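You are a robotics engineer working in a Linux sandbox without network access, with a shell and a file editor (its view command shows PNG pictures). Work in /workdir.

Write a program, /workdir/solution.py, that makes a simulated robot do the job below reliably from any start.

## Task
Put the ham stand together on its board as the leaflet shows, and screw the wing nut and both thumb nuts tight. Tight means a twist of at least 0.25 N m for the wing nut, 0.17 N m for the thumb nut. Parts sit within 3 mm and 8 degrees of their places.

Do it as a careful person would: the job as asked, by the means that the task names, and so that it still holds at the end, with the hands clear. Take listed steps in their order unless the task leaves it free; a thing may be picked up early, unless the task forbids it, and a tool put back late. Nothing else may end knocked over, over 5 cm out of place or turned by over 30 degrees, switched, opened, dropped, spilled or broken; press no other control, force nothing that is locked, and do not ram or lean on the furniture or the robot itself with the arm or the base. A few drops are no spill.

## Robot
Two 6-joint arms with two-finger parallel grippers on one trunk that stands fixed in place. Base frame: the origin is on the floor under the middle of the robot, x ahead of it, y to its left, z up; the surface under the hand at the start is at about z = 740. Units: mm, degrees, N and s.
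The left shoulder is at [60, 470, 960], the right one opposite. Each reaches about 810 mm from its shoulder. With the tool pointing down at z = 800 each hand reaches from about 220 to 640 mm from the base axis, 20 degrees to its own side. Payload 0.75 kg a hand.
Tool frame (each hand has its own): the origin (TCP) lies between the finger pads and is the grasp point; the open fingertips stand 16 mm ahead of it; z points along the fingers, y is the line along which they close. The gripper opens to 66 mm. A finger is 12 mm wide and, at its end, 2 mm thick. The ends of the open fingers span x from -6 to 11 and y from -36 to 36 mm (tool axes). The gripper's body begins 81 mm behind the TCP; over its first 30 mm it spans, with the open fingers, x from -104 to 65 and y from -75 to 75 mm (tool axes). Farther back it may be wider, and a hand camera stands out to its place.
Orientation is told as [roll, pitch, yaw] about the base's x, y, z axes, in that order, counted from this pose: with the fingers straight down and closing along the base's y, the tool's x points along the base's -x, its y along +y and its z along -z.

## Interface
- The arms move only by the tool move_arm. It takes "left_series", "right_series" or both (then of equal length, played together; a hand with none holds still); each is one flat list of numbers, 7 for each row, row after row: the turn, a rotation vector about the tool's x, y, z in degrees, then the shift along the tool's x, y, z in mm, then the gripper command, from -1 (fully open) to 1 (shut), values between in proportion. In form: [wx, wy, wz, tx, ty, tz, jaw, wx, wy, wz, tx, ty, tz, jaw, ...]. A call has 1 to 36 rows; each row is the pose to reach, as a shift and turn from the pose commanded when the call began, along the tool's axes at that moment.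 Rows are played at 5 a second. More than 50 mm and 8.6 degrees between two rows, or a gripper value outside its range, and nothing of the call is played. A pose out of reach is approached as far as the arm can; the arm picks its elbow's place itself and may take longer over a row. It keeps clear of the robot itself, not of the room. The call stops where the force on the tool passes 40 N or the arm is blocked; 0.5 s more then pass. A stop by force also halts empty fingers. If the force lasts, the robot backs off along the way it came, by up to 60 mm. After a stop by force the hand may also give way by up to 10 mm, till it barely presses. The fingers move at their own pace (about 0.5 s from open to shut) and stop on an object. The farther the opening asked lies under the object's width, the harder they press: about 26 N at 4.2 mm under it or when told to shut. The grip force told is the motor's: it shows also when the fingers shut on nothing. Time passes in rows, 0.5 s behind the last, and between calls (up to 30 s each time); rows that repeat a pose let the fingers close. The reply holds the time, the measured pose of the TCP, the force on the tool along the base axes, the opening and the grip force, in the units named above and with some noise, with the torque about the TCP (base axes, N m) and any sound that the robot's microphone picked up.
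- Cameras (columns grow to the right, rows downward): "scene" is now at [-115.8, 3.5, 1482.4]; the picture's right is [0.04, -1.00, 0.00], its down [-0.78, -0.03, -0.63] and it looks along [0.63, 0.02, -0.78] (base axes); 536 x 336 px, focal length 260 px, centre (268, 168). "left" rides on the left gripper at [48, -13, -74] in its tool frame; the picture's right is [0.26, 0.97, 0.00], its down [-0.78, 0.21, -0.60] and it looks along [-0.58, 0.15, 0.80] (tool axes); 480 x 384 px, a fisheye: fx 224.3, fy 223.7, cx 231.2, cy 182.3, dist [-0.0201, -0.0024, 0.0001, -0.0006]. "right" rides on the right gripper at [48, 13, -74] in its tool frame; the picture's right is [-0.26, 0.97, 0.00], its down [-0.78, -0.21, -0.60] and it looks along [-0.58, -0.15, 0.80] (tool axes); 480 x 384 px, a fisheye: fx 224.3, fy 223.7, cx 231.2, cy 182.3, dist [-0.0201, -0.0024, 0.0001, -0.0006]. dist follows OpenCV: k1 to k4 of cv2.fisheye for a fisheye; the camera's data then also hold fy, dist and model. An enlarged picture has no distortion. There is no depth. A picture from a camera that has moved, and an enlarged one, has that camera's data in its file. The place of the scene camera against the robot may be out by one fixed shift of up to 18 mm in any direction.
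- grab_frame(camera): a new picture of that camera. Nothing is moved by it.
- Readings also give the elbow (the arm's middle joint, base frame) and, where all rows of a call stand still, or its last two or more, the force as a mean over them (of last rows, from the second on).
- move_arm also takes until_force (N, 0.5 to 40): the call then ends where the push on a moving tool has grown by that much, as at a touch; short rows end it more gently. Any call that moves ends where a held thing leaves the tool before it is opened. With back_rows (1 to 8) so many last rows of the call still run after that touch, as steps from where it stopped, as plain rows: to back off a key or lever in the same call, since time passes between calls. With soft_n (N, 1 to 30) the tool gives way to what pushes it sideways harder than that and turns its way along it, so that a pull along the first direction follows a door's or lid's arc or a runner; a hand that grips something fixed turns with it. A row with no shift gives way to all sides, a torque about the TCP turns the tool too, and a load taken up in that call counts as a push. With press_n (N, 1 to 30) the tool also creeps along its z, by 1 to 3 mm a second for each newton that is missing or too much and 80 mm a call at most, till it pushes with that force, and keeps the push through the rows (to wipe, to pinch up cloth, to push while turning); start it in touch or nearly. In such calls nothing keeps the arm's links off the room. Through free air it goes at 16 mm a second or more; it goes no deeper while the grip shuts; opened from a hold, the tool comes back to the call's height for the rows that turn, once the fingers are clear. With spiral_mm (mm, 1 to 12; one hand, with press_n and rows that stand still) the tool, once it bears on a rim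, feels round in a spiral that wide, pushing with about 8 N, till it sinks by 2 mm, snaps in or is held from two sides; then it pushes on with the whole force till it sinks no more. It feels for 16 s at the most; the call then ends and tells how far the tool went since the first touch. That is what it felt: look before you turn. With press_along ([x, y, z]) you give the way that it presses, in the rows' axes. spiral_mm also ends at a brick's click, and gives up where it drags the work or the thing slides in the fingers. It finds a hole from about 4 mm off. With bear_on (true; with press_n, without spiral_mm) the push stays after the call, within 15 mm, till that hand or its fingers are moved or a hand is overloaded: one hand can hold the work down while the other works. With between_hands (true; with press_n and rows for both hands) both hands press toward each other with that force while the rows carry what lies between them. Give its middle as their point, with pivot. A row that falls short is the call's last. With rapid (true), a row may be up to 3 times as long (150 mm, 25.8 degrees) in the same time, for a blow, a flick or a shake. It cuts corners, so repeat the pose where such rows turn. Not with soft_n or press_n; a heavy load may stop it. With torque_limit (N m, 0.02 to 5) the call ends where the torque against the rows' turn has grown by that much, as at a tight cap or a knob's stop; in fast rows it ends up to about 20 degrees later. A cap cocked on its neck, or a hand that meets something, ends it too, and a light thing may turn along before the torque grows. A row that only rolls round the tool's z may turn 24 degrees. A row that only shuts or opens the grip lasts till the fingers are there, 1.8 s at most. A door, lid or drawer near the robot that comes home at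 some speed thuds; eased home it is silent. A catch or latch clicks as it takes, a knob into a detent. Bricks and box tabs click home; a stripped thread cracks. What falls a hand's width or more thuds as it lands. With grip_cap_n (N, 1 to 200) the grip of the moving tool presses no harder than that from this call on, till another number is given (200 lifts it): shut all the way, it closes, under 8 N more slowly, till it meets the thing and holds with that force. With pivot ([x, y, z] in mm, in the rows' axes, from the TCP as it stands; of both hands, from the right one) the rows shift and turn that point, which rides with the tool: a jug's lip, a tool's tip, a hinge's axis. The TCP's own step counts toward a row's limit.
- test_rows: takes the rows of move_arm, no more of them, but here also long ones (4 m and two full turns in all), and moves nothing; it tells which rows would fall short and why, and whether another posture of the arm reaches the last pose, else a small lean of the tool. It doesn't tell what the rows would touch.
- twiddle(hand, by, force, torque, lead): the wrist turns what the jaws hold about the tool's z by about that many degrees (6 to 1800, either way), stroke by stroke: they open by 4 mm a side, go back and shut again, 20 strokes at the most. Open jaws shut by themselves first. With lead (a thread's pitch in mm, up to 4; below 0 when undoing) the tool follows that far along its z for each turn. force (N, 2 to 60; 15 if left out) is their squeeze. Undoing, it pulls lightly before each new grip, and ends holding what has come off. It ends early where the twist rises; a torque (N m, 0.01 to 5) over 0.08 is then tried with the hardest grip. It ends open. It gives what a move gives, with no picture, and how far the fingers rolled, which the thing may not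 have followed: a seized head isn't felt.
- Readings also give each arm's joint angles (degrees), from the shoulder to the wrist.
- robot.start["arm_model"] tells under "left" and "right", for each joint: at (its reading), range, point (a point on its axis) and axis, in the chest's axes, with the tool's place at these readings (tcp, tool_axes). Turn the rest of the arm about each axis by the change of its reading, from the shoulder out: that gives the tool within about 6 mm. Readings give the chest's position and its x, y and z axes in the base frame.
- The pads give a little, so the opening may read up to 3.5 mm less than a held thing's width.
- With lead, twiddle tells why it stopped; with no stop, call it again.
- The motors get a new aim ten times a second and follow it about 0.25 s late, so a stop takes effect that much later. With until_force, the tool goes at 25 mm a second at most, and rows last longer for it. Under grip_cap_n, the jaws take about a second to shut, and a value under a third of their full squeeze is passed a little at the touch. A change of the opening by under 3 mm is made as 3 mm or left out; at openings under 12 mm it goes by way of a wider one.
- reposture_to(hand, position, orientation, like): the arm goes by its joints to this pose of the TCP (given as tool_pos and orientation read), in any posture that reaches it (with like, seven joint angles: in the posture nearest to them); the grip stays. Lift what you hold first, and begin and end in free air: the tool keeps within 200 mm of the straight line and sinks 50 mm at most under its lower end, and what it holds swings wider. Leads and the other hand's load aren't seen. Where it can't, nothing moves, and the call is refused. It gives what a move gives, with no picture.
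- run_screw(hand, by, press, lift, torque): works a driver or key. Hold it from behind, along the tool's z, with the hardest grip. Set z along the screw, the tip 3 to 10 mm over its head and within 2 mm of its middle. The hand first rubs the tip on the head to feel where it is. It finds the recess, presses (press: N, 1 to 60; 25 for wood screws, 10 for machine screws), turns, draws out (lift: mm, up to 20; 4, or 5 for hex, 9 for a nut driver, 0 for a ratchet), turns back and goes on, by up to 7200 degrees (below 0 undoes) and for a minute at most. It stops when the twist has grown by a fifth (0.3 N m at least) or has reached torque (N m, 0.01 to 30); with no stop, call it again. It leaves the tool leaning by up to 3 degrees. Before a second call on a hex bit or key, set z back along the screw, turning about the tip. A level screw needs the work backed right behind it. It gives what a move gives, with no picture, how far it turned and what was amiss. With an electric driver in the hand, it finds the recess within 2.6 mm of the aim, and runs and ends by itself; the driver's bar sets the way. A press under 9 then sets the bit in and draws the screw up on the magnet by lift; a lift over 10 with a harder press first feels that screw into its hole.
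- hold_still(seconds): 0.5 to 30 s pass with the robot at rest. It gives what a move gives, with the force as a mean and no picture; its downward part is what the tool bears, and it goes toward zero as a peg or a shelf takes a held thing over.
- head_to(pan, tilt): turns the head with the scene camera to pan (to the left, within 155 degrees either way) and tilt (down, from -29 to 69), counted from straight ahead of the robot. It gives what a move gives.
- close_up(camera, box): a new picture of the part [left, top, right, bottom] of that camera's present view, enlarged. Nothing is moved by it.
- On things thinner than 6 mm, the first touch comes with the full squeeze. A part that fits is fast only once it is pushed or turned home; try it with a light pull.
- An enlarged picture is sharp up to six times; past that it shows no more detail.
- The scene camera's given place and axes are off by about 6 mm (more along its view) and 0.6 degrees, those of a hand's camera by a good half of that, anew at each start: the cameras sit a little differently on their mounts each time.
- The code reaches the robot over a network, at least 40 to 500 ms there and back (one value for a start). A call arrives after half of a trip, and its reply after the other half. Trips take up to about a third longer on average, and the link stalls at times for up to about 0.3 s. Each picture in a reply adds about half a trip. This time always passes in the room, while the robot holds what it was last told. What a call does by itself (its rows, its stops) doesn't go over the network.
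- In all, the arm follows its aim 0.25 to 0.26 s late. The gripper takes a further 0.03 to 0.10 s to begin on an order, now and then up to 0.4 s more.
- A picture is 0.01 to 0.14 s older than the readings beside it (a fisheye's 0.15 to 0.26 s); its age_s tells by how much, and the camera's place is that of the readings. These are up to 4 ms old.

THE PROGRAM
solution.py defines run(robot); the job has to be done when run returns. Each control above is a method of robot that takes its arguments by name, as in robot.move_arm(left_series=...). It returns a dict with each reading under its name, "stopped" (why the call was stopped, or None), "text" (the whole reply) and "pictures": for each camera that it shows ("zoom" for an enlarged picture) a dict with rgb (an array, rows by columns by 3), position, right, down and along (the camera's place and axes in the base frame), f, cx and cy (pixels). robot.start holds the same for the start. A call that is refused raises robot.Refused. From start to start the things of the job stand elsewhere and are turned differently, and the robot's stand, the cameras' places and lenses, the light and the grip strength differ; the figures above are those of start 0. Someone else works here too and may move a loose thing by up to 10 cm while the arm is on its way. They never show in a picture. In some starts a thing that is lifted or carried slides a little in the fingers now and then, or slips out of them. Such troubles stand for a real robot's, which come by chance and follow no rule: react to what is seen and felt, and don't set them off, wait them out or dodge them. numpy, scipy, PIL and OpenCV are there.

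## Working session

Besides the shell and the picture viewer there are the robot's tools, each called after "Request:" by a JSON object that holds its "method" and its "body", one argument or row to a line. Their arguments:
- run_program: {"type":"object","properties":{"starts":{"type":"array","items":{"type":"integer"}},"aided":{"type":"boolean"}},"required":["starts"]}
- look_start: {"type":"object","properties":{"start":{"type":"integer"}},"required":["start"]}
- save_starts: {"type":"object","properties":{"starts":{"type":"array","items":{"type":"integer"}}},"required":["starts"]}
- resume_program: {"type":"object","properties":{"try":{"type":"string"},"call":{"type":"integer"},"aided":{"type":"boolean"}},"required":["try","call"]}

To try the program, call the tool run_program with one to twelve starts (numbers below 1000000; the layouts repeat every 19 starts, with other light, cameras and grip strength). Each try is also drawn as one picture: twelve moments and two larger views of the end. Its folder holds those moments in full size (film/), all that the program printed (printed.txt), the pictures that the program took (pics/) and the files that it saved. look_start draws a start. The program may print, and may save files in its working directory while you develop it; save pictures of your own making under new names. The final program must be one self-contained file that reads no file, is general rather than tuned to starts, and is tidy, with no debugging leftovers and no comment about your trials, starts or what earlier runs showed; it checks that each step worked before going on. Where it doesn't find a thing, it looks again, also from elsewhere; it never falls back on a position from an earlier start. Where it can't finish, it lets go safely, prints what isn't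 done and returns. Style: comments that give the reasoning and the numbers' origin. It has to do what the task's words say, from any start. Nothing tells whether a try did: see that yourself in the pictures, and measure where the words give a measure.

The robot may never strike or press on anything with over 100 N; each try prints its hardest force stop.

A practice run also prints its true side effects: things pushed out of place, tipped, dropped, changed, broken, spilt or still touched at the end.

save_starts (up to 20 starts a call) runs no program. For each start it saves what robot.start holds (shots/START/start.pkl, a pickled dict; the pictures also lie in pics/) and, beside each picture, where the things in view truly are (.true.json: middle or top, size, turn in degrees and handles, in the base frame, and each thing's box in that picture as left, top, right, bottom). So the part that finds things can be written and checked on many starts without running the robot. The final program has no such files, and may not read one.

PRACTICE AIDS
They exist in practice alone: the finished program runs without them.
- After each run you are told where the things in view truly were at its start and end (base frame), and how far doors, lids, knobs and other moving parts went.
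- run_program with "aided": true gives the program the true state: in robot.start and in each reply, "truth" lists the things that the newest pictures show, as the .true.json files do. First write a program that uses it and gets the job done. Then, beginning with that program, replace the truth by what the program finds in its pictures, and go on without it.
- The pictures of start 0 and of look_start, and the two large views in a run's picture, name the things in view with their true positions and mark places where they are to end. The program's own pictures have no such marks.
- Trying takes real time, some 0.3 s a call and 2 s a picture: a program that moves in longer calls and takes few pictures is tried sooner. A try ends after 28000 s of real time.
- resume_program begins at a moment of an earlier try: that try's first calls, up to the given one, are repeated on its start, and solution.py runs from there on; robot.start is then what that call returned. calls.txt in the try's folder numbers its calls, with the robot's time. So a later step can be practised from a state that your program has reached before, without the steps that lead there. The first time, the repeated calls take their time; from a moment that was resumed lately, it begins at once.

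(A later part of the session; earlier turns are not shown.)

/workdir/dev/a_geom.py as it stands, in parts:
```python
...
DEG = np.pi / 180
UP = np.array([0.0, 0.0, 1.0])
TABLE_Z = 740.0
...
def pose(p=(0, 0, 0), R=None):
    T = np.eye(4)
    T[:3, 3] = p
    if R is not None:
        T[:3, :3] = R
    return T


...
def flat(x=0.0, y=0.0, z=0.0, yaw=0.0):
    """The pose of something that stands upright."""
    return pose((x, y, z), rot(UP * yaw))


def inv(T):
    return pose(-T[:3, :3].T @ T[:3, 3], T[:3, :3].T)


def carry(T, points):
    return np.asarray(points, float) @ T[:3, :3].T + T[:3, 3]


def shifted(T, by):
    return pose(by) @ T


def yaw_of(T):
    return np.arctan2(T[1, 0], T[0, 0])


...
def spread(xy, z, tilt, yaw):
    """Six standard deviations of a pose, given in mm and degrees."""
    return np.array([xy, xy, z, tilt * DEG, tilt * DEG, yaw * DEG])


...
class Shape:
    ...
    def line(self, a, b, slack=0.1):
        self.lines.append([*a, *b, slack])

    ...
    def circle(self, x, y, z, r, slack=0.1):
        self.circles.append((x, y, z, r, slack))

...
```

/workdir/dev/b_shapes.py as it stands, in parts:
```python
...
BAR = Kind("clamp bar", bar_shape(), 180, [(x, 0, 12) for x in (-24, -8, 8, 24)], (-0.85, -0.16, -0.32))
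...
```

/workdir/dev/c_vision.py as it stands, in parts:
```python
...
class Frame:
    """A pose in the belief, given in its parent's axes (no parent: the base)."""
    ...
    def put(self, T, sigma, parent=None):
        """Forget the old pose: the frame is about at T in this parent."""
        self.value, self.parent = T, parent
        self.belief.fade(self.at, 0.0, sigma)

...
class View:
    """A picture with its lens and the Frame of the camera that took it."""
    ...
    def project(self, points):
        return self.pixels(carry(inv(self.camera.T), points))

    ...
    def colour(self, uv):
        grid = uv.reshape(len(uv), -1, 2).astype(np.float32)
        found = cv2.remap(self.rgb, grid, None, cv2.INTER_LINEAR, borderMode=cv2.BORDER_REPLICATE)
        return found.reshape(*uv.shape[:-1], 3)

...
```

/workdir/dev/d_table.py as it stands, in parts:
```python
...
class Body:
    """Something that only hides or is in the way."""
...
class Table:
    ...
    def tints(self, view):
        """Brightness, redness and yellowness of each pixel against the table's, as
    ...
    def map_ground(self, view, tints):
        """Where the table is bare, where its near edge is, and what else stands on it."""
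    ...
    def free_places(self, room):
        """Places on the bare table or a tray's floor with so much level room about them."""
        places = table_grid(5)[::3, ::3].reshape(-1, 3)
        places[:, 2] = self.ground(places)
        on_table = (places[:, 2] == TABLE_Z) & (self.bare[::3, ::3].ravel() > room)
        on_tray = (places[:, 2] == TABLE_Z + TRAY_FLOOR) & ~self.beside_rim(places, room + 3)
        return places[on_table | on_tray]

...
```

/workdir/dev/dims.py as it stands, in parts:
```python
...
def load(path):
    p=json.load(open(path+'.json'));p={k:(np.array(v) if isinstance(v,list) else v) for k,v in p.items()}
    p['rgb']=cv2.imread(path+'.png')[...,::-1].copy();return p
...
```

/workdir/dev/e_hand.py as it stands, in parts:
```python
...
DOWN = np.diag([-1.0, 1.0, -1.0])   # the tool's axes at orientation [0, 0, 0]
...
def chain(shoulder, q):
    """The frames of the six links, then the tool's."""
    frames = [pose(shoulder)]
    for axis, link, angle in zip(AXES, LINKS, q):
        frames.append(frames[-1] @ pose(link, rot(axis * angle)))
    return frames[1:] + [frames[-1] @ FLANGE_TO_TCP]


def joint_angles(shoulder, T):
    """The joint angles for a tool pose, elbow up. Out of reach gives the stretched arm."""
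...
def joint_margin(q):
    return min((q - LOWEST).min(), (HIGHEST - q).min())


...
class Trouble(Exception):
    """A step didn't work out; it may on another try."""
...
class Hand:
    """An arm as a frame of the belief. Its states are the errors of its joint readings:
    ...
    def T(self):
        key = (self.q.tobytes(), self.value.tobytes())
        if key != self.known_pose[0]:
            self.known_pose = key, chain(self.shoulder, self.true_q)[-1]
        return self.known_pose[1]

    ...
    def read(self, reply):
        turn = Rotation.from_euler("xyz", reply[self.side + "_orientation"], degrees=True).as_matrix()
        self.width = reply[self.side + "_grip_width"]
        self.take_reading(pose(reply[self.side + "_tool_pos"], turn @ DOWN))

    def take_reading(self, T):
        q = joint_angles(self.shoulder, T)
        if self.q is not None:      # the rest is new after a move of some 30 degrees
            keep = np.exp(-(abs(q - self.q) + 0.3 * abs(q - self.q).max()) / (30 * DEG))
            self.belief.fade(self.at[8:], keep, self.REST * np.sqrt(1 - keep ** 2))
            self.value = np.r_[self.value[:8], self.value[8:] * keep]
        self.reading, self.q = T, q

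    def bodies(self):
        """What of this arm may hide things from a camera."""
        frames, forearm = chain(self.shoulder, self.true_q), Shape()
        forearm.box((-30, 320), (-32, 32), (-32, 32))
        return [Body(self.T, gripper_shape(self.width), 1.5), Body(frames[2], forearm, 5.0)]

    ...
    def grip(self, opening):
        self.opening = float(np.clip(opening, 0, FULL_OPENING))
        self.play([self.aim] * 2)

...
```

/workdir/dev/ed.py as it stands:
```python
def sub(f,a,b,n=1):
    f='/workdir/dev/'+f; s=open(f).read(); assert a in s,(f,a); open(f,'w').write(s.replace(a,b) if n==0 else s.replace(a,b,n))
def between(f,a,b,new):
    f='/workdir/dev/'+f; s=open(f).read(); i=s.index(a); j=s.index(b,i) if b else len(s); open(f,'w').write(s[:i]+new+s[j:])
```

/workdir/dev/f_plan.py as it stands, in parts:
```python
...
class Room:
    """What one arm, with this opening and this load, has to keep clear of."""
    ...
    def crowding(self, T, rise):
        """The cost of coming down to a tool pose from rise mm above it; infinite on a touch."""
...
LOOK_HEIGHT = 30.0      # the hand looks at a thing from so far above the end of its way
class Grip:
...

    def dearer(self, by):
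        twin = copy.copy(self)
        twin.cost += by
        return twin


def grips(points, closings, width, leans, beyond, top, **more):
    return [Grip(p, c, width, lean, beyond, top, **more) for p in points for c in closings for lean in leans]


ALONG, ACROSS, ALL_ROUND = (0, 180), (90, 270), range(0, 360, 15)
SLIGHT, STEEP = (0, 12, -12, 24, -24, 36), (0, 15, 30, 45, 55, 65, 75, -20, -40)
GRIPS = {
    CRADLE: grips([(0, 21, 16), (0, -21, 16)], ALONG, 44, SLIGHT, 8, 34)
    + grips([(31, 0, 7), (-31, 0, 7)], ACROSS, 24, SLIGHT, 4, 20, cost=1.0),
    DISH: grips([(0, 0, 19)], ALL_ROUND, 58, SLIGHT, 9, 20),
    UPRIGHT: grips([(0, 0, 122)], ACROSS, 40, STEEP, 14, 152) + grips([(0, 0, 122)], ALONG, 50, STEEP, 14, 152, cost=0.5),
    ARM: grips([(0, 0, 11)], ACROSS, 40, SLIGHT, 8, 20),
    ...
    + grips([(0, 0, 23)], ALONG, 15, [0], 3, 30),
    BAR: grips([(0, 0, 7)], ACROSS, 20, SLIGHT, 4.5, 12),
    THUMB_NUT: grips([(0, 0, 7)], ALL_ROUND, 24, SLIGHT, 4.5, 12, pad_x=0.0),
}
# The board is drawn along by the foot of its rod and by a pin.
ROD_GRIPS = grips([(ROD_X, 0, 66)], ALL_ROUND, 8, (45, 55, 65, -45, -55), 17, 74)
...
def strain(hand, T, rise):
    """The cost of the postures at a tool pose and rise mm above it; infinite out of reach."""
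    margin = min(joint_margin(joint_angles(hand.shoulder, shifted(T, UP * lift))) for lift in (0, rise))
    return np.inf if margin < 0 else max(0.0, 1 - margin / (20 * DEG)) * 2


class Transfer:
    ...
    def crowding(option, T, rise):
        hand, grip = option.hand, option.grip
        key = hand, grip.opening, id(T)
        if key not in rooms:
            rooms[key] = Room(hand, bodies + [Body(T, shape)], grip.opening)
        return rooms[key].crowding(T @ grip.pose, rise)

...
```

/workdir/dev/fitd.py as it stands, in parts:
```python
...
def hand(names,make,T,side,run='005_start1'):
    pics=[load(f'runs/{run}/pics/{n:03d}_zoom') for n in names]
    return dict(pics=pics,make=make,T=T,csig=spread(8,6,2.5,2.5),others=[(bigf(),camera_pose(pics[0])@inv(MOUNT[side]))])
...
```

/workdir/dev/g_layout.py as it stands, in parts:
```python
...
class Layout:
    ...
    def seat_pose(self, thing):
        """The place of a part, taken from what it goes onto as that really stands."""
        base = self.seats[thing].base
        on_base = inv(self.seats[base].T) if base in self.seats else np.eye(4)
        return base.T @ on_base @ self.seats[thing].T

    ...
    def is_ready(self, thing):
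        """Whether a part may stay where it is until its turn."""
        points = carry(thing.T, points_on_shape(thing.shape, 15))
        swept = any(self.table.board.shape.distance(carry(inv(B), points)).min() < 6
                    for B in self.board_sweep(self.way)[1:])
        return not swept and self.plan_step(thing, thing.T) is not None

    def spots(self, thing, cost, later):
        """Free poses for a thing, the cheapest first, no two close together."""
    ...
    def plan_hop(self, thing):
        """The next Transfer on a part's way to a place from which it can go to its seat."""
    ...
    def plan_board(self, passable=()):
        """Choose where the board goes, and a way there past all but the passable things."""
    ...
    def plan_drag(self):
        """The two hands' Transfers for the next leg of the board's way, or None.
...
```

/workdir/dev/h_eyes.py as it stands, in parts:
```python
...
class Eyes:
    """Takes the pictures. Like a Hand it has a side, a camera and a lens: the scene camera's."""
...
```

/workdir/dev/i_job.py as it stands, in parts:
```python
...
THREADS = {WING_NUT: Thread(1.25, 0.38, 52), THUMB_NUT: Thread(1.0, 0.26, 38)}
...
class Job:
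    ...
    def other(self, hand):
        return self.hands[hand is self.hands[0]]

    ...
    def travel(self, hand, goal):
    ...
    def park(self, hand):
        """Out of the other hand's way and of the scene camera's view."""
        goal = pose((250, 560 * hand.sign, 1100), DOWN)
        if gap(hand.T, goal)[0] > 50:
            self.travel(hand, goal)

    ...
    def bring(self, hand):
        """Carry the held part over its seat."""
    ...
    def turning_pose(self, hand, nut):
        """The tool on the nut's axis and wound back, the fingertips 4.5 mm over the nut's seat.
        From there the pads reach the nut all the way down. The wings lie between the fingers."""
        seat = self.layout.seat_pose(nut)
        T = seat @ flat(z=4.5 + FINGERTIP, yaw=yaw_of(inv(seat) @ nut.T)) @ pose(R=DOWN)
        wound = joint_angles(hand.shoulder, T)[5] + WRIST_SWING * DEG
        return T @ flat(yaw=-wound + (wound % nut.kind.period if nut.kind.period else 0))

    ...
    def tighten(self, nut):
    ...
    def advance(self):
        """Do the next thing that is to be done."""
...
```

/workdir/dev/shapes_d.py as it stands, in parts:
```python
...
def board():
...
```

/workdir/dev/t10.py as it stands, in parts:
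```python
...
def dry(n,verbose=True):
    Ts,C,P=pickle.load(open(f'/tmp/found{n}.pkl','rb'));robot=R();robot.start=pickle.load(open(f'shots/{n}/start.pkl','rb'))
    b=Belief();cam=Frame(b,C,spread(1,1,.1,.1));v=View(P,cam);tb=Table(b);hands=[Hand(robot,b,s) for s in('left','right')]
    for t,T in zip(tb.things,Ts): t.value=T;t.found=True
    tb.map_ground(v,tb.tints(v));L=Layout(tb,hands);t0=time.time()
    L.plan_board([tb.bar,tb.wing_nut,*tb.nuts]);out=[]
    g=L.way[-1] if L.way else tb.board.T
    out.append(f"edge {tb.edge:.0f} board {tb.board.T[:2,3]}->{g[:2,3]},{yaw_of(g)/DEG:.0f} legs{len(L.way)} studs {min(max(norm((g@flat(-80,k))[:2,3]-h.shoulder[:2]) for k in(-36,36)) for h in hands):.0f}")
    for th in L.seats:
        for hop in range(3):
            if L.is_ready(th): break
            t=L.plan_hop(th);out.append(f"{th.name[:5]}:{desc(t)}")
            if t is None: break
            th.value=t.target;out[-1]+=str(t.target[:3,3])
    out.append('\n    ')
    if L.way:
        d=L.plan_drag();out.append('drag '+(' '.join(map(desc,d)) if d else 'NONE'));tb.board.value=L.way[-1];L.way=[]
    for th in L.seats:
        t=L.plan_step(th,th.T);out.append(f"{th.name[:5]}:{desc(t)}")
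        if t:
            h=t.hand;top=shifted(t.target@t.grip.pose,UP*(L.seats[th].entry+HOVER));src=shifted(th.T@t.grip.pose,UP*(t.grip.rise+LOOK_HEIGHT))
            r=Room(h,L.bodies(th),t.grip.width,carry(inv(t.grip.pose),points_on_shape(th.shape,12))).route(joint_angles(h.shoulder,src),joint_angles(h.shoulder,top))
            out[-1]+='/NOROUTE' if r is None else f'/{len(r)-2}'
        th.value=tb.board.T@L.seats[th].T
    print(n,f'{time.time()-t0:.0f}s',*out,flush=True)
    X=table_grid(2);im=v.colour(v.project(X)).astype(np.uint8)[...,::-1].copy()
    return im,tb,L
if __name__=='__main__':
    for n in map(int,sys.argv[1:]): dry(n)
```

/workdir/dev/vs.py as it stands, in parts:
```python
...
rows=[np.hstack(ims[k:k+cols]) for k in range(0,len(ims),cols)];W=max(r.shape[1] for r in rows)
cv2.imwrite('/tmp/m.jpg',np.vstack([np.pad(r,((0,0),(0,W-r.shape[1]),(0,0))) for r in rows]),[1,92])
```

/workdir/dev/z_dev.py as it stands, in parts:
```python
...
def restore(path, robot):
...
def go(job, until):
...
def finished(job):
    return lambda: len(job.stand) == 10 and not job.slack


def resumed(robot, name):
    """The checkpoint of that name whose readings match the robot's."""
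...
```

```bash
cd /workdir
ls /tmp/found*.pkl | wc -l; cat dev/t9.py; cat > dev/off.py <<'EOF'
# offline access to the built program
import os,sys,pickle
os.environ['OMP_NUM_THREADS']=os.environ['OPENBLAS_NUM_THREADS']='1'
import glob
src=''.join(open(f).read() for f in sorted(glob.glob('/workdir/dev/[a-k]_*.py')))+open('/workdir/dev/z_dev.py').read()
open('/tmp/prog.py','w').write(src); sys.path.insert(0,'/tmp')
import prog
prog.note=lambda *a,**k:None
from prog import *
EOF
cat > dev/t12.py <<'EOF'
from off import *
job=restore('/workdir/runs/018_start8/ck_bearings.pkl',None);t=job.table;L=job.layout
L.plan_board([t.bar,t.wing_nut,*t.nuts]);th=t.bar
print(th.T[:3,3],[w[:3,3] for w in L.way],L.is_ready(th),L.plan_hop(th), t.edge)
for g in GRIPS[BAR]:
    h=job.hands[1];r=Room(h,L.bodies(),g.opening)
    print(g.lean,strain(h,th.T@g.pose,g.rise+30),r.crowding(th.T@g.pose,g.rise+30))
pl=t.free_places(48);print(len(pl),pl[(abs(pl[:,1])<200)][:40])
print([T[:3,3] for T in L.spots(th,lambda p:abs(p[:,1])+abs(p[:,0]-300),False)])
EOF
cd dev && python3 t12.py
```

```text
19
# cache finder results for planner tests, with the scene camera corrected by the true board pose
import json,pickle,sys,glob,time
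for m in 'a_geom b_shapes c_vision d_table e_hand f_plan'.split(): exec(open(f'dev/{m}.py').read())
np.set_printoptions(precision=2,suppress=True,linewidth=160)
def survey_data(n): return pickle.load(open(glob.glob(f'runs/01[01]_start{n}/log.pkl')[0],'rb'))
for n in map(int,sys.argv[1:]):
    pics,truth,*_=survey_data(n+19);DEBUG=[]
    b=Belief();P=stitch(pics[0],pics[1:]);cam=Frame(b,camera_pose(P),spread(12,12,.6,.6));v=View(P,cam);tb=Table(b)
    tints=tb.tints(v);ok=[tb.find(v,th,tints) for th in tb.things]
    t=[t for t in truth if 'board' in t['name']][0];J=tb.board.jacobian();p=tb.board.T[:3,3]
    R=np.vstack([(np.c_[np.eye(3),np.cross(p,np.eye(3))]@J)[:2],J[5]]);b.measure(R,np.r_[t['centre'][:2]-p[:2],wrap(t['yaw']*DEG-yaw_of(tb.board.T))],[.5,.5,.005])
    print(n,all(ok),flush=True)
    pickle.dump(([t.T for t in tb.things],cam.T,P),open(f'/tmp/found{n}.pkl','wb'))
[ 308.24 -195.54  739.83] [array([356.9,  28.9, 740. ])] False None 227.0
0 0.0 inf
12 0.0 inf
-12 1.4715281514043537 inf
24 0.0 inf
-24 inf inf
36 0.4799695595120539 inf
0 inf inf
12 inf inf
-12 inf inf
24 inf inf
-24 inf inf
36 inf inf
371 [[ 265.   45.  740.]
 [ 265.   60.  740.]
 [ 265.  120.  740.]
 [ 265.  135.  740.]
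 [ 265.  150.  740.]
 [ 265.  165.  740.]
 [ 265.  180.  740.]
 [ 265.  195.  740.]
 [ 280. -135.  740.]
 [ 280. -120.  740.]
 [ 280. -105.  740.]
 [ 280.  -90.  740.]
 [ 280.  -75.  740.]
 [ 280.  -60.  740.]
 [ 280.  -45.  740.]
 [ 280.  -30.  740.]
 [ 280.  -15.  740.]
 [ 280.    0.  740.]
 [ 280.   15.  740.]
 [ 280.   30.  740.]
 [ 280.   45.  740.]
 [ 280.   60.  740.]
 [ 280.   75.  740.]
 [ 280.   90.  740.]
 [ 280.  105.  740.]
 [ 280.  120.  740.]
 [ 280.  135.  740.]
 [ 280.  150.  740.]
 [ 280.  165.  740.]
 [ 280.  180.  740.]
 [ 280.  195.  740.]
 [ 295. -120.  740.]
 [ 295. -105.  740.]
 [ 295.  -90.  740.]
 [ 295.  -75.  740.]
 [ 295.  -60.  740.]
 [ 295.  -45.  740.]
 [ 295.  -30.  740.]
 [ 295.  -15.  740.]
 [ 295.    0.  740.]]
[array([295.,   0., 740.]), array([295.,   0., 740.]), array([295.,  45., 740.]), array([295.,  45., 740.]), array([295., -45., 740.]), array([295., -45., 740.]), array([295., -90., 740.]), array([295., -90., 740.]), array([295.,  90., 740.]), array([295.,  90., 740.]), array([295., 135., 740.]), array([295., 135., 740.])]
```

```bash
cd /workdir/dev && python3 - <<'EOF'
from ed import *
f='f_plan.py'
sub(f,'''    def dearer(self, by):
        twin = copy.copy(self)
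        twin.cost += by
        return twin
''','''    def dearer(self, by, opening=None):
        twin = copy.copy(self)
        twin.cost, twin.opening = self.cost + by, opening or self.opening
        return twin
''')
sub(f,'''    return [Grip(p, c, width, lean, beyond, top, **more) for p in points for c in closings for lean in leans]
''','''    found = [Grip(p, c, width, lean, beyond, top, **more) for p in points for c in closings for lean in leans]
    return found + [g.dearer(1.0, width + 8) for g in found if width + 8 < g.opening]     # for tight places
''')
sub(f,'''    BAR: grips([(0, 0, 7)], ACROSS, 20, SLIGHT, 4.5, 12),
''','''    BAR: grips([(0, 0, 7)], ACROSS, 20, SLIGHT, 4.5, 12)
    + grips([(-18, 0, 7), (18, 0, 7)], ACROSS, 20, SLIGHT, 4.5, 12, cost=1.5),
''')
EOF
cat > t13.py <<'EOF'
# dry run of Job.advance over the layouts
from off import *
import time
np.set_printoptions(precision=0,suppress=True,linewidth=200)
class R: pass
def desc(t): return f"{t.hand.side[0]}{t.grip.lean}w{t.grip.width}{'n' if t.grip.opening==t.grip.width+8 and t.grip.width<58 else ''}c{t.cost:.0f}"
def make(n):
    Ts,C,P=pickle.load(open(f'/tmp/found{n}.pkl','rb'));robot=R();robot.start=pickle.load(open(f'/workdir/shots/{n}/start.pkl','rb'))
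    prog.Eyes.__init__=lambda *a:None
    job=Job(robot);cam=Frame(job.belief,C,spread(1,1,.1,.1));v=View(P,cam);tb=job.table
    for t,T in zip(tb.things,Ts): t.value=T;t.found=True
    tb.board.value[2,3]=TABLE_Z
    tb.map_ground(v,tb.tints(v))
    for h in job.hands: h.take_reading(pose((250,560*h.sign,1100),DOWN))
    return job,v
def dry(n,shake=0):
    job,v=make(n);tb,L=job.table,job.layout;out=[];t0=time.time();rng=np.random.default_rng(shake)
    def follow(h,way): h.take_reading(chain(h.shoulder,way[-1])[-1])
    Hand.follow=follow
    def lift(h,d): h.take_reading(shifted(h.T,UP*d)); out.append('^') if d==45 else 0
    Hand.lift=lift
    def fetch(thing,tr):
        h,g=tr.hand,tr.grip;out.append(f"{thing.name[:3]}:{desc(tr)}"+('' if tr.to_seat else f'{tr.target[:3,3]}'))
        job.park(job.other(h));h.opening=h.width=g.opening;h.transfer=tr
        job.travel(h,shifted(thing.T@g.pose,UP*(g.rise+LOOK_HEIGHT)));h.take_reading(shifted(thing.T@g.pose,UP*35))
        thing.put(inv(g.pose),np.zeros(6),h);h.held=thing;h.width=g.width;h.opening=0;job.ready.discard(thing)
    def let(h,T,parent=None):
        th=h.held;h.held=None;h.take_reading(shifted(T@inv(th.value),UP*(h.transfer.grip.rise+15)));th.put(inv(parent.T)@T if parent else T,np.zeros(6),parent);h.opening=h.width=h.transfer.grip.opening
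    def set_down(h):
        job.travel(h,shifted(h.transfer.target,UP*35)@inv(h.held.value));let(h,shifted(h.transfer.target,rng.normal(0,2,3)*(1,1,0)*bool(shake)))
    def fit(h):
        th=h.held;job.bring(h);let(h,L.seat_pose(th),L.seats[th].base);job.stand.append(th)
        if th.kind in THREADS:
            T=job.turning_pose(h,th);m=min(joint_margin(joint_angles(h.shoulder,shifted(T,UP*z))) for z in(0,45))/DEG
            if m<8: out.append(f'MARGIN{m:.0f}')
    def drag():
        d=L.plan_drag()
        if not d: raise Trouble('drag NONE')
        g=L.way.pop(0);out.append('drag:'+'+'.join(map(desc,d))+f'{g[:2,3]}{yaw_of(g)/DEG:.0f}')
        for tr in d:
            tr.hand.opening=tr.hand.width=tr.grip.opening;job.travel(tr.hand,shifted(tb.board.T@tr.grip.pose,UP*(tr.grip.rise+LOOK_HEIGHT)))
        tb.board.value=g@(flat(*rng.normal(0,3,2),0,rng.normal(0,.7*DEG)) if shake else np.eye(4))
        for tr in d: tr.hand.take_reading(shifted(tb.board.T@tr.grip.pose,UP*35))
    job.fetch,job.set_down,job.fit,job.drag_board,job.watch=fetch,set_down,fit,drag,lambda h:0
    L.plan_board([tb.bar,tb.wing_nut,*tb.nuts])
    try:
        for _ in range(60):
            if len(job.stand)==10: break
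            job.advance()
        else: out.append('LOOP')
    except Trouble as e: out.append(f'TROUBLE {e}')
    print(n,f'{time.time()-t0:.0f}s',*out,flush=True)
    return job,v
if __name__=='__main__':
    for n in sys.argv[2:]: dry(int(n),int(sys.argv[1]))
EOF
sed -i 's/        transfer.to_seat = True\n//' i_job.py; (python3 t13.py 0 0 1 2 3 4 5 6 7 8 9 > /tmp/a.txt 2>&1 & python3 t13.py 0 10 11 12 13 14 15 16 17 18 > /tmp/b.txt 2>&1; wait); cat /tmp/a.txt /tmp/b.txt | sed 's/\. / /g; s/\.\]/]/g; s/ 740\]/]/g; s/  */ /g'
```

```text
0 12s cla:r0w20c4[325 0] cla:l0w20c5[340 525] thu:r0w24c4[295 0] thu:l24w24c4[430 510] thu:r12w24c4[295 0] thu:l0w24c4[340 330] drag:l55w8c6+r0w8c2[344 2]-89 cra:r12w24c10 dis:l0w58c2 upr:l0w40c1 arm:l0w40c3 win:l0w41c4 yok:r30w11c2 cla:l0w20c2 thu:l0w24c2 thu:l0w24c3
1 79s cla:r0w20c8[280 0] cla:l0w20c4[265 270] cla:l0w20c4[265 270] cla:l0w20c4[265 270] cla:l0w20c4[265 270] cla:l0w20c4[265 270] cla:l0w20c4[265 270] cla:l0w20c4[265 270] cla:l0w20c4[265 270] cla:l0w20c4[265 270] cla:l0w20c4[265 270] cla:l0w20c4[265 270] cla:l0w20c4[265 270] cla:l0w20c4[265 270] cla:l0w20c4[265 270] cla:l0w20c4[265 270] cla:l0w20c4[265 270] cla:l0w20c4[265 270] cla:l0w20c4[265 270] cla:l0w20c4[265 270] cla:l0w20c4[265 270] cla:l0w20c4[265 270] cla:l0w20c4[265 270] cla:l0w20c4[265 270] cla:l0w20c4[265 270] cla:l0w20c4[265 270] cla:l0w20c4[265 270] cla:l0w20c4[265 270] cla:l0w20c4[265 270] cla:l0w20c4[265 270] LOOP
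2 17s cla:r0w20c5[325 0] cla:l0w20c5[340 525] thu:r0w24c6[295 0] thu:l0w24c4[430 510] thu:r0w24c9[295 0] thu:l12w24c4[340 330] drag:l55w8c9+r0w8c2[345 0]-89 cra:r12w44c4 dis:l0w58c2 upr:l0w40c4 arm:l0w40c3 TROUBLE no hand can take the wing nut to its place
3 12s cla:r0w20c5[310 -15] cla:l12w20c9[595 285] thu:r0w24c4[295 0] thu:l0w24c4[400 510] thu:r12w24c4[295 0] thu:l0w24c4[370 555] drag:l55w8c10+r0w8c2[348 3]-88 cra:r12w44c4 dis:l12w58c2 upr:l0w40c1 arm:l0w40c3 win:l0w41c4 yok:r30w11c2 cla:l24w20c5 thu:l0w24c3 thu:l0w24c2
4 12s cla:r0w20c6[295 0] cla:l0w20c4[295 630] thu:r0w24c4[295 0] thu:l0w24c4[385 615] thu:r12w24c5[295 0] thu:l12w24c4[445 615] drag:l55w8c10+r0w8c3[303 88]-90 cra:r0w44c4 dis:l0w58c2 upr:l15w50c4 arm:l0w40c4 win:l0w41c4 yok:r45w11c2 cla:l0w20c3 thu:l0w24c2 thu:l0w24c2
5 12s win:l0w41c6[355 630] cla:r0w20c5[325 0] cla:l24w20c11[610 405] thu:r0w24c5[295 0] thu:l12w24c5[460 450 746] thu:r0w24c4[295 0] thu:l12w24c4[415 615] drag:l55w8c7+r15w8c6[360 77]-91 cra:r-12w44c5 dis:l0w58c1 upr:l0w40c1 arm:l0w40c3 win:l0w41c3 yok:r55w11c3 cla:l24w20c8 thu:l0w24c3 thu:l0w24c2
6 22s cla:r0w20c8[280 0] cla:l0w20c4[295 285] cla:l0w20c4[295 285] cla:l0w20c4[295 285] cla:l0w20c4[295 285] cla:l0w20c4[295 285] cla:l0w20c4[295 285] cla:l0w20c4[295 285] cla:l0w20c4[295 285] cla:l0w20c4[295 285] cla:l0w20c4[295 285] cla:l0w20c4[295 285] cla:l0w20c4[295 285] cla:l0w20c4[295 285] cla:l0w20c4[295 285] cla:l0w20c4[295 285] cla:l0w20c4[295 285] cla:l0w20c4[295 285] cla:l0w20c4[295 285] cla:l0w20c4[295 285] cla:l0w20c4[295 285] cla:l0w20c4[295 285] cla:l0w20c4[295 285] cla:l0w20c4[295 285] cla:l0w20c4[295 285] cla:l0w20c4[295 285] cla:l0w20c4[295 285] cla:l0w20c4[295 285] cla:l0w20c4[295 285] cla:l0w20c4[295 285] LOOP
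7 9s cla:r12w20c8[325 30] cla:l0w20c4[340 525] thu:r0w24c4[295 0] thu:l0w24c4[430 510] thu:r12w24c4[295 0] thu:l12w24c4[340 330] drag:l55w8c7+r0w8c2[349 3]-87 ^ TROUBLE the left hand finds no free way
8 11s cla:r0w20c6[295 0] cla:l0w20c4[310 585] thu:r12w24c5[295 0] thu:l0w24c4[400 570] thu:r12w24c5[295 0] thu:l24w24c7[430 405 746] drag:l55w8c10+r0w8c2[358 32]-82 cra:r12w44c4 dis:l0w58c1 upr:l0w40c1 arm:l0w40c3 win:l0w17c4 yok:r45w11c2 cla:l0w20c3 thu:l0w24c2 thu:l0w24c3
9 13s cla:r12w20c7[325 0] cla:l0w20c5[340 525] thu:r0w24c4[295 0] thu:l0w24c4[430 510] thu:r12w24c4[295 0] thu:l12w24c4[340 330] drag:l55w8c10+r0w8c2[343 4]-89 cra:r12w44c4 dis:l0w58c2 upr:l30w50c5 arm:l0w40c2 win:l0w41c5 yok:r30w11c2 cla:l0w20c3 thu:l0w24c2 thu:l0w24c3
10 9s cla:r0w20c7[295 0] cla:l0w20c5[295 525] thu:r0w24c4[295 0] thu:l0w24c4[400 510] thu:r0w24c5[295 0] thu:l0w24c4[430 555] TROUBLE drag NONE
11 10s cla:r0w20c7[295 0] cla:l0w20c5[295 525] thu:r12w24c5[295 0] thu:l0w24c4[400 510] thu:r12w24c4[295 0] thu:l0w24c4[430 555] TROUBLE drag NONE
12 145s cla:r0w20c5[280 0] cla:r0w20c4[280 0] cla:r0w20c4[280 0] cla:r0w20c4[280 0] cla:r0w20c4[280 0] cla:r0w20c4[280 0] cla:r0w20c4[280 0] cla:r0w20c4[280 0] cla:r0w20c4[280 0] cla:r0w20c4[280 0] cla:r0w20c4[280 0] cla:r0w20c4[280 0] cla:r0w20c4[280 0] cla:r0w20c4[280 0] cla:r0w20c4[280 0] cla:r0w20c4[280 0] cla:r0w20c4[280 0] cla:r0w20c4[280 0] cla:r0w20c4[280 0] cla:r0w20c4[280 0] cla:r0w20c4[280 0] cla:r0w20c4[280 0] cla:r0w20c4[280 0] cla:r0w20c4[280 0] cla:r0w20c4[280 0] cla:r0w20c4[280 0] cla:r0w20c4[280 0] cla:r0w20c4[280 0] cla:r0w20c4[280 0] cla:r0w20c4[280 0] LOOP
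13 9s thu:r12w24c5[295 0] thu:l0w24c4[400 465] thu:r12w24c4[295 0] thu:l12w24c4[370 510] TROUBLE drag NONE
14 6s cra:r0w44c4[295 15] arm:l0w40c3[265 180] win:l24w17c7[ 295 -105 ] win:r0w41c3[ 400 -435 746] drag:l15w8c6+r55w8c13[421 -50]54 cra:l0w44c5 dis:l24w58c4 upr:l65w50c5 arm:r36w40c7 win:r0w41c4 yok:r0w11c0 cla:r0w20c4 thu:r0w24c3 thu:r0w24c3
15 24s cla:r0w20c5[325 0] cla:l0w20c4[385 585] thu:r0w24c4[295 0] thu:l12w24c4[325 360] drag:l55w8c10+r0w8c2[356 43]-91 cra:r12w44c4 dis:l0w58c2 upr:l0w40c1 arm:l0w40c3 win:l0w41c4 yok:r45w11c2 cla:l0w20c2 thu:l0w24c4 TROUBLE no hand can take the thumb nut to its place
16 29s cla:r0w20c5[310 0] cla:l0w20c5[340 525] thu:r0w24c5[295 0] thu:l0w24c4[430 510] thu:r24w24c6[295 0] thu:l12w24c4[340 330] drag:l55w8c4+r0w8c2[347 -0]-87 cra:r12w44c4 dis:l24w58c3 upr:l0w40c3 arm:l0w40c3 TROUBLE no hand can take the wing nut to its place
17 11s cla:r0w20c6[295 0] cla:l0w20c4[400 480] thu:r0w24c4[295 0] thu:l12w24c4[310 465] thu:r0w24c5[295 0] thu:l12w24c4[250 270] TROUBLE drag NONE
18 17s win:l12w41c7[355 630] cla:r0w20c8[280 0] cla:l0w20c4[535 360] thu:r0w24c5[280 0] thu:l24w24c5[400 465 746] thu:r12w24c5[280 0] thu:l0w24c4[295 660] drag:l55w8c10+r0w8c2[313 62]-91 cra:r12w44c4 dis:l0w58c2 upr:l0w40c1 arm:l0w40c3 win:l0w41c3 yok:r45w11c2 cla:l0w20c2 thu:l0w24c3 thu:l0w24c3
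```

```bash
cd /workdir/dev && cat > t14.py <<'EOF'
from t13 import *
def top(n,job=None,v=None,k=1.75):
    if job is None:
        job,v=make(n);job.layout.plan_board([job.table.bar,job.table.wing_nut,*job.table.nuts])
    tb=job.table
    x,y=np.mgrid[760:150:-k,760:-660:-k];im=v.colour(v.project(np.dstack([x,y,0*x+TABLE_Z]))).astype(np.uint8)[...,::-1].copy()
    px=lambda p:np.c_[(760-p[:,1])/k,(760-p[:,0])/k].round().astype(np.int32)
    def draw(b,c):
        for cs in b.shape.corners: cv2.polylines(im,[cv2.convexHull(px(carry(b.T,cs)))],True,c,1)
    for b in tb.clutter: draw(b,(0,0,255))
    for t in tb.known: draw(t,(0,255,255))
    for B in job.layout.way: draw(Body(B,tb.board.shape),(255,255,0))
    cv2.line(im,tuple(px(np.array([[tb.edge,760]]))[0]),tuple(px(np.array([[tb.edge,-660]]))[0]),(0,255,0))
    for p in tb.free_places(20): cv2.circle(im,tuple(px(p[None])[0]),0,(255,0,0))
    cv2.putText(im,str(n),(5,25),0,1,(255,255,255),2);return im
if __name__=='__main__':
    ims=[top(int(n)) for n in sys.argv[1:]]
    cv2.imwrite('/tmp/m.jpg',np.vstack([np.hstack(ims[i:i+2]) for i in range(0,len(ims),2)]),[1,90])
EOF
python3 t14.py 1 2 6 7 10 12 16 17
```

```text
(no output)
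```

View /tmp/m.jpg

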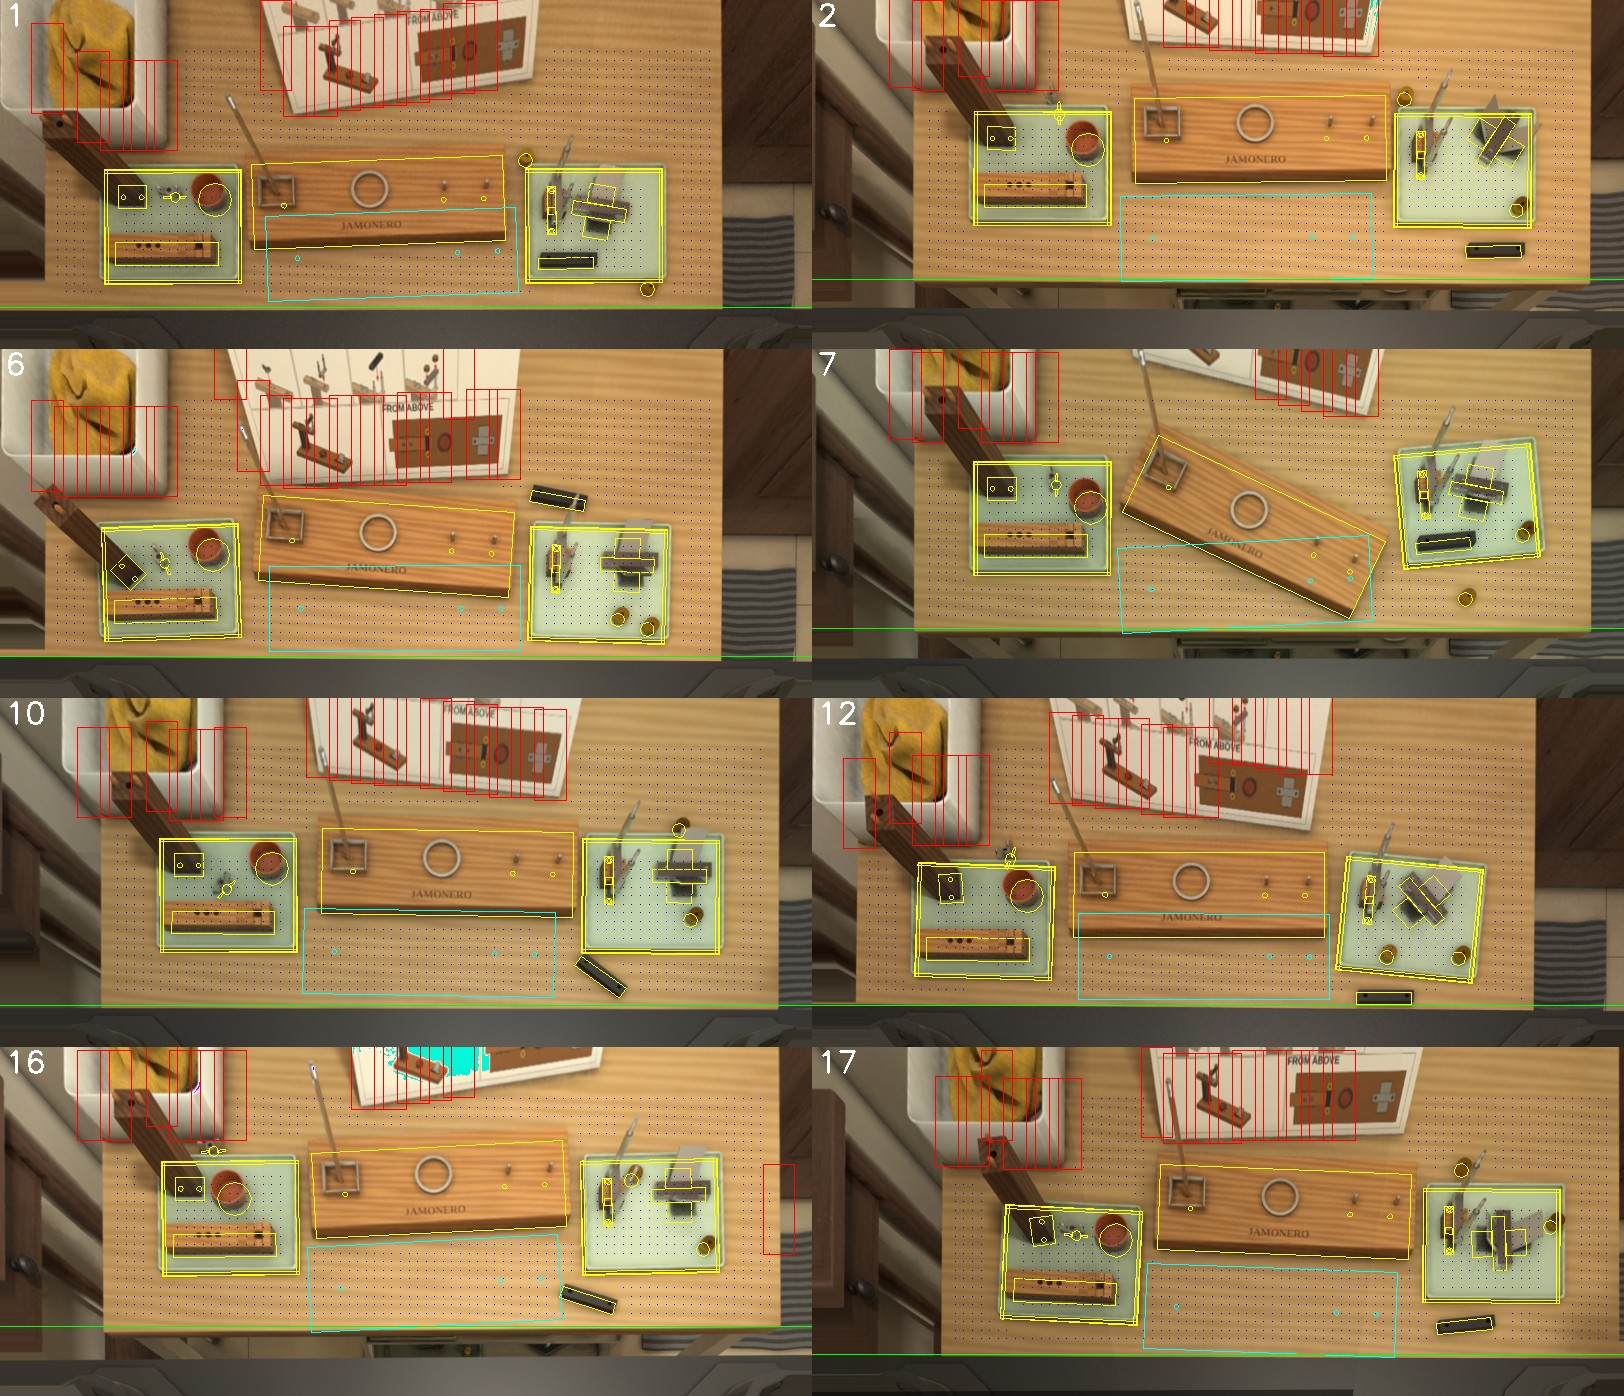

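```bash
cd /workdir && python3 - <<'EOF'
import json,glob,collections
seen=collections.defaultdict(list)
for n in range(19):
    for f in glob.glob(f'shots/{n}/**/*.true.json',recursive=True):
        for t in json.load(open(f))['things']:
            if not any(k in t['name'] for k in('nut','tray','board','cradle','dish','dark','arm','yoke','bar')): seen[t['name']].append((n,t.get('centre'),t.get('size'),t.get('yaw'),t.get('foot_top_z')))
for k,v in seen.items(): print(k,len(v),v[0],v[-1])
EOF
cat > dev/t12.py <<'EOF'
from t13 import *
for n in (10,13,17):
    job,v=make(n);t=job.table;L=job.layout;L.plan_board([t.bar,t.wing_nut,*t.nuts]);b=t.board;goal=L.way[0];h=job.hands[0]
    print(n,b.T[:3,3],goal[:3,3],L.plan_drag())
    for g in ROD_GRIPS:
        if g.opening<30: continue
        s=strain(h,b.T@g.pose,g.rise+30),strain(h,goal@g.pose,g.rise)
        if max(s)<9:
            c=[Room(h,B,g.opening).crowding(T@g.pose,g.rise+r) for B,T,r in(([b],b.T,30),(t.clutter,b.T,30),(L.bodies(b),b.T,30),(L.bodies(b)+[Body(goal,b.shape)],goal,0))]
            print('  ',g.lean,round(np.degrees(np.arctan2(g.pose[1,1],g.pose[0,1]))),np.round(s),np.round(c))
EOF
cd dev; python3 t12.py | head -50
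```

```text
ham stand leaflet 24 (1, [686.0, 52.0, 873.0], [420.0, 193.0, 265.0], -81.0, [740.0, 1005.0]) (18, [684.0, 14.0, 873.0], [420.0, 193.0, 265.0], -78.0, [740.0, 1005.0])
yellow t-shirt 3 (12, [641.0, 568.0, 777.0], None, None, None) (12, [641.0, 568.0, 777.0], None, None, None)
white wash basket 3 (12, [648.0, 575.0, 780.0], [300.0, 215.0, 80.0], 0.0, [740.0, 820.0]) (12, [648.0, 575.0, 780.0], [300.0, 215.0, 80.0], 0.0, [740.0, 820.0])
10 [455. -22. 740.] [315.  10. 740.] None
   45 0 [0. 0.] [inf  0.  0. inf]
   55 0 [0. 0.] [ 0.  0.  0. inf]
   65 0 [0. 0.] [inf inf inf inf]
   45 15 [0. 0.] [inf  0.  0. inf]
   55 15 [0. 0.] [ 0.  0.  0. inf]
   65 15 [0. 0.] [inf inf inf inf]
   45 30 [0. 0.] [inf  0.  0. inf]
   55 30 [0. 0.] [ 1.  0.  0. inf]
   65 30 [1. 0.] [inf inf inf inf]
   -45 30 [2. 0.] [inf  1.  1. inf]
   45 45 [1. 0.] [inf  0.  0. inf]
   55 45 [1. 0.] [inf  0.  0. inf]
   65 45 [1. 0.] [inf inf inf inf]
   -45 45 [1. 0.] [inf  0.  0. inf]
   -55 45 [2. 0.] [inf  0.  0. inf]
   45 60 [1. 0.] [inf  0.  0. inf]
   55 60 [2. 0.] [inf  0.  0. inf]
   -45 60 [0. 0.] [inf  0.  0. inf]
   -55 60 [1. 0.] [inf  0.  0. inf]
   -45 75 [0. 0.] [inf  0.  0. inf]
   -55 75 [0. 0.] [inf  0.  0. inf]
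   -45 90 [0. 0.] [inf  0.  0. inf]
   -55 90 [0. 0.] [inf  0.  0. inf]
   -45 105 [0. 0.] [inf  0.  0. inf]
   -55 105 [0. 1.] [inf  0.  0. inf]
   -45 120 [1. 2.] [inf  0.  0. inf]
   -45 165 [1. 0.] [inf  0.  0. inf]
   -55 165 [0. 1.] [inf  0.  0. inf]
   -45 180 [0. 0.] [inf  0.  0. inf]
   -55 180 [0. 0.] [inf  0.  0. inf]
   -45 -165 [0. 0.] [inf  0.  0. inf]
   -55 -165 [0. 0.] [inf  0.  0. inf]
   -45 -150 [0. 0.] [inf  0.  0. inf]
   -55 -150 [0. 0.] [inf  0.  0. inf]
   45 -135 [1. 0.] [inf  0.  0. inf]
   55 -135 [2. 0.] [ 0.  0.  0. inf]
   -45 -135 [1. 0.] [inf  0.  0. inf]
   -55 -135 [1. 0.] [inf  0.  0. inf]
   45 -120 [0. 0.] [inf  0.  0. inf]
   55 -120 [1. 0.] [ 0.  0.  2. inf]
   65 -120 [1. 0.] [inf inf inf inf]
   -45 -120 [1. 0.] [inf  0.  0. inf]
   -55 -120 [2. 0.] [inf  0.  0. inf]
   45 -105 [0. 0.] [inf  0.  0. inf]
   55 -105 [0. 0.] [ 0.  0. inf inf]
   65 -105 [1. 0.] [inf inf inf inf]
   45 -90 [0. 0.] [inf  0.  0. inf]
   55 -90 [0. 0.] [ 0.  0. inf inf]
   65 -90 [0. 0.] [inf inf inf inf]
```

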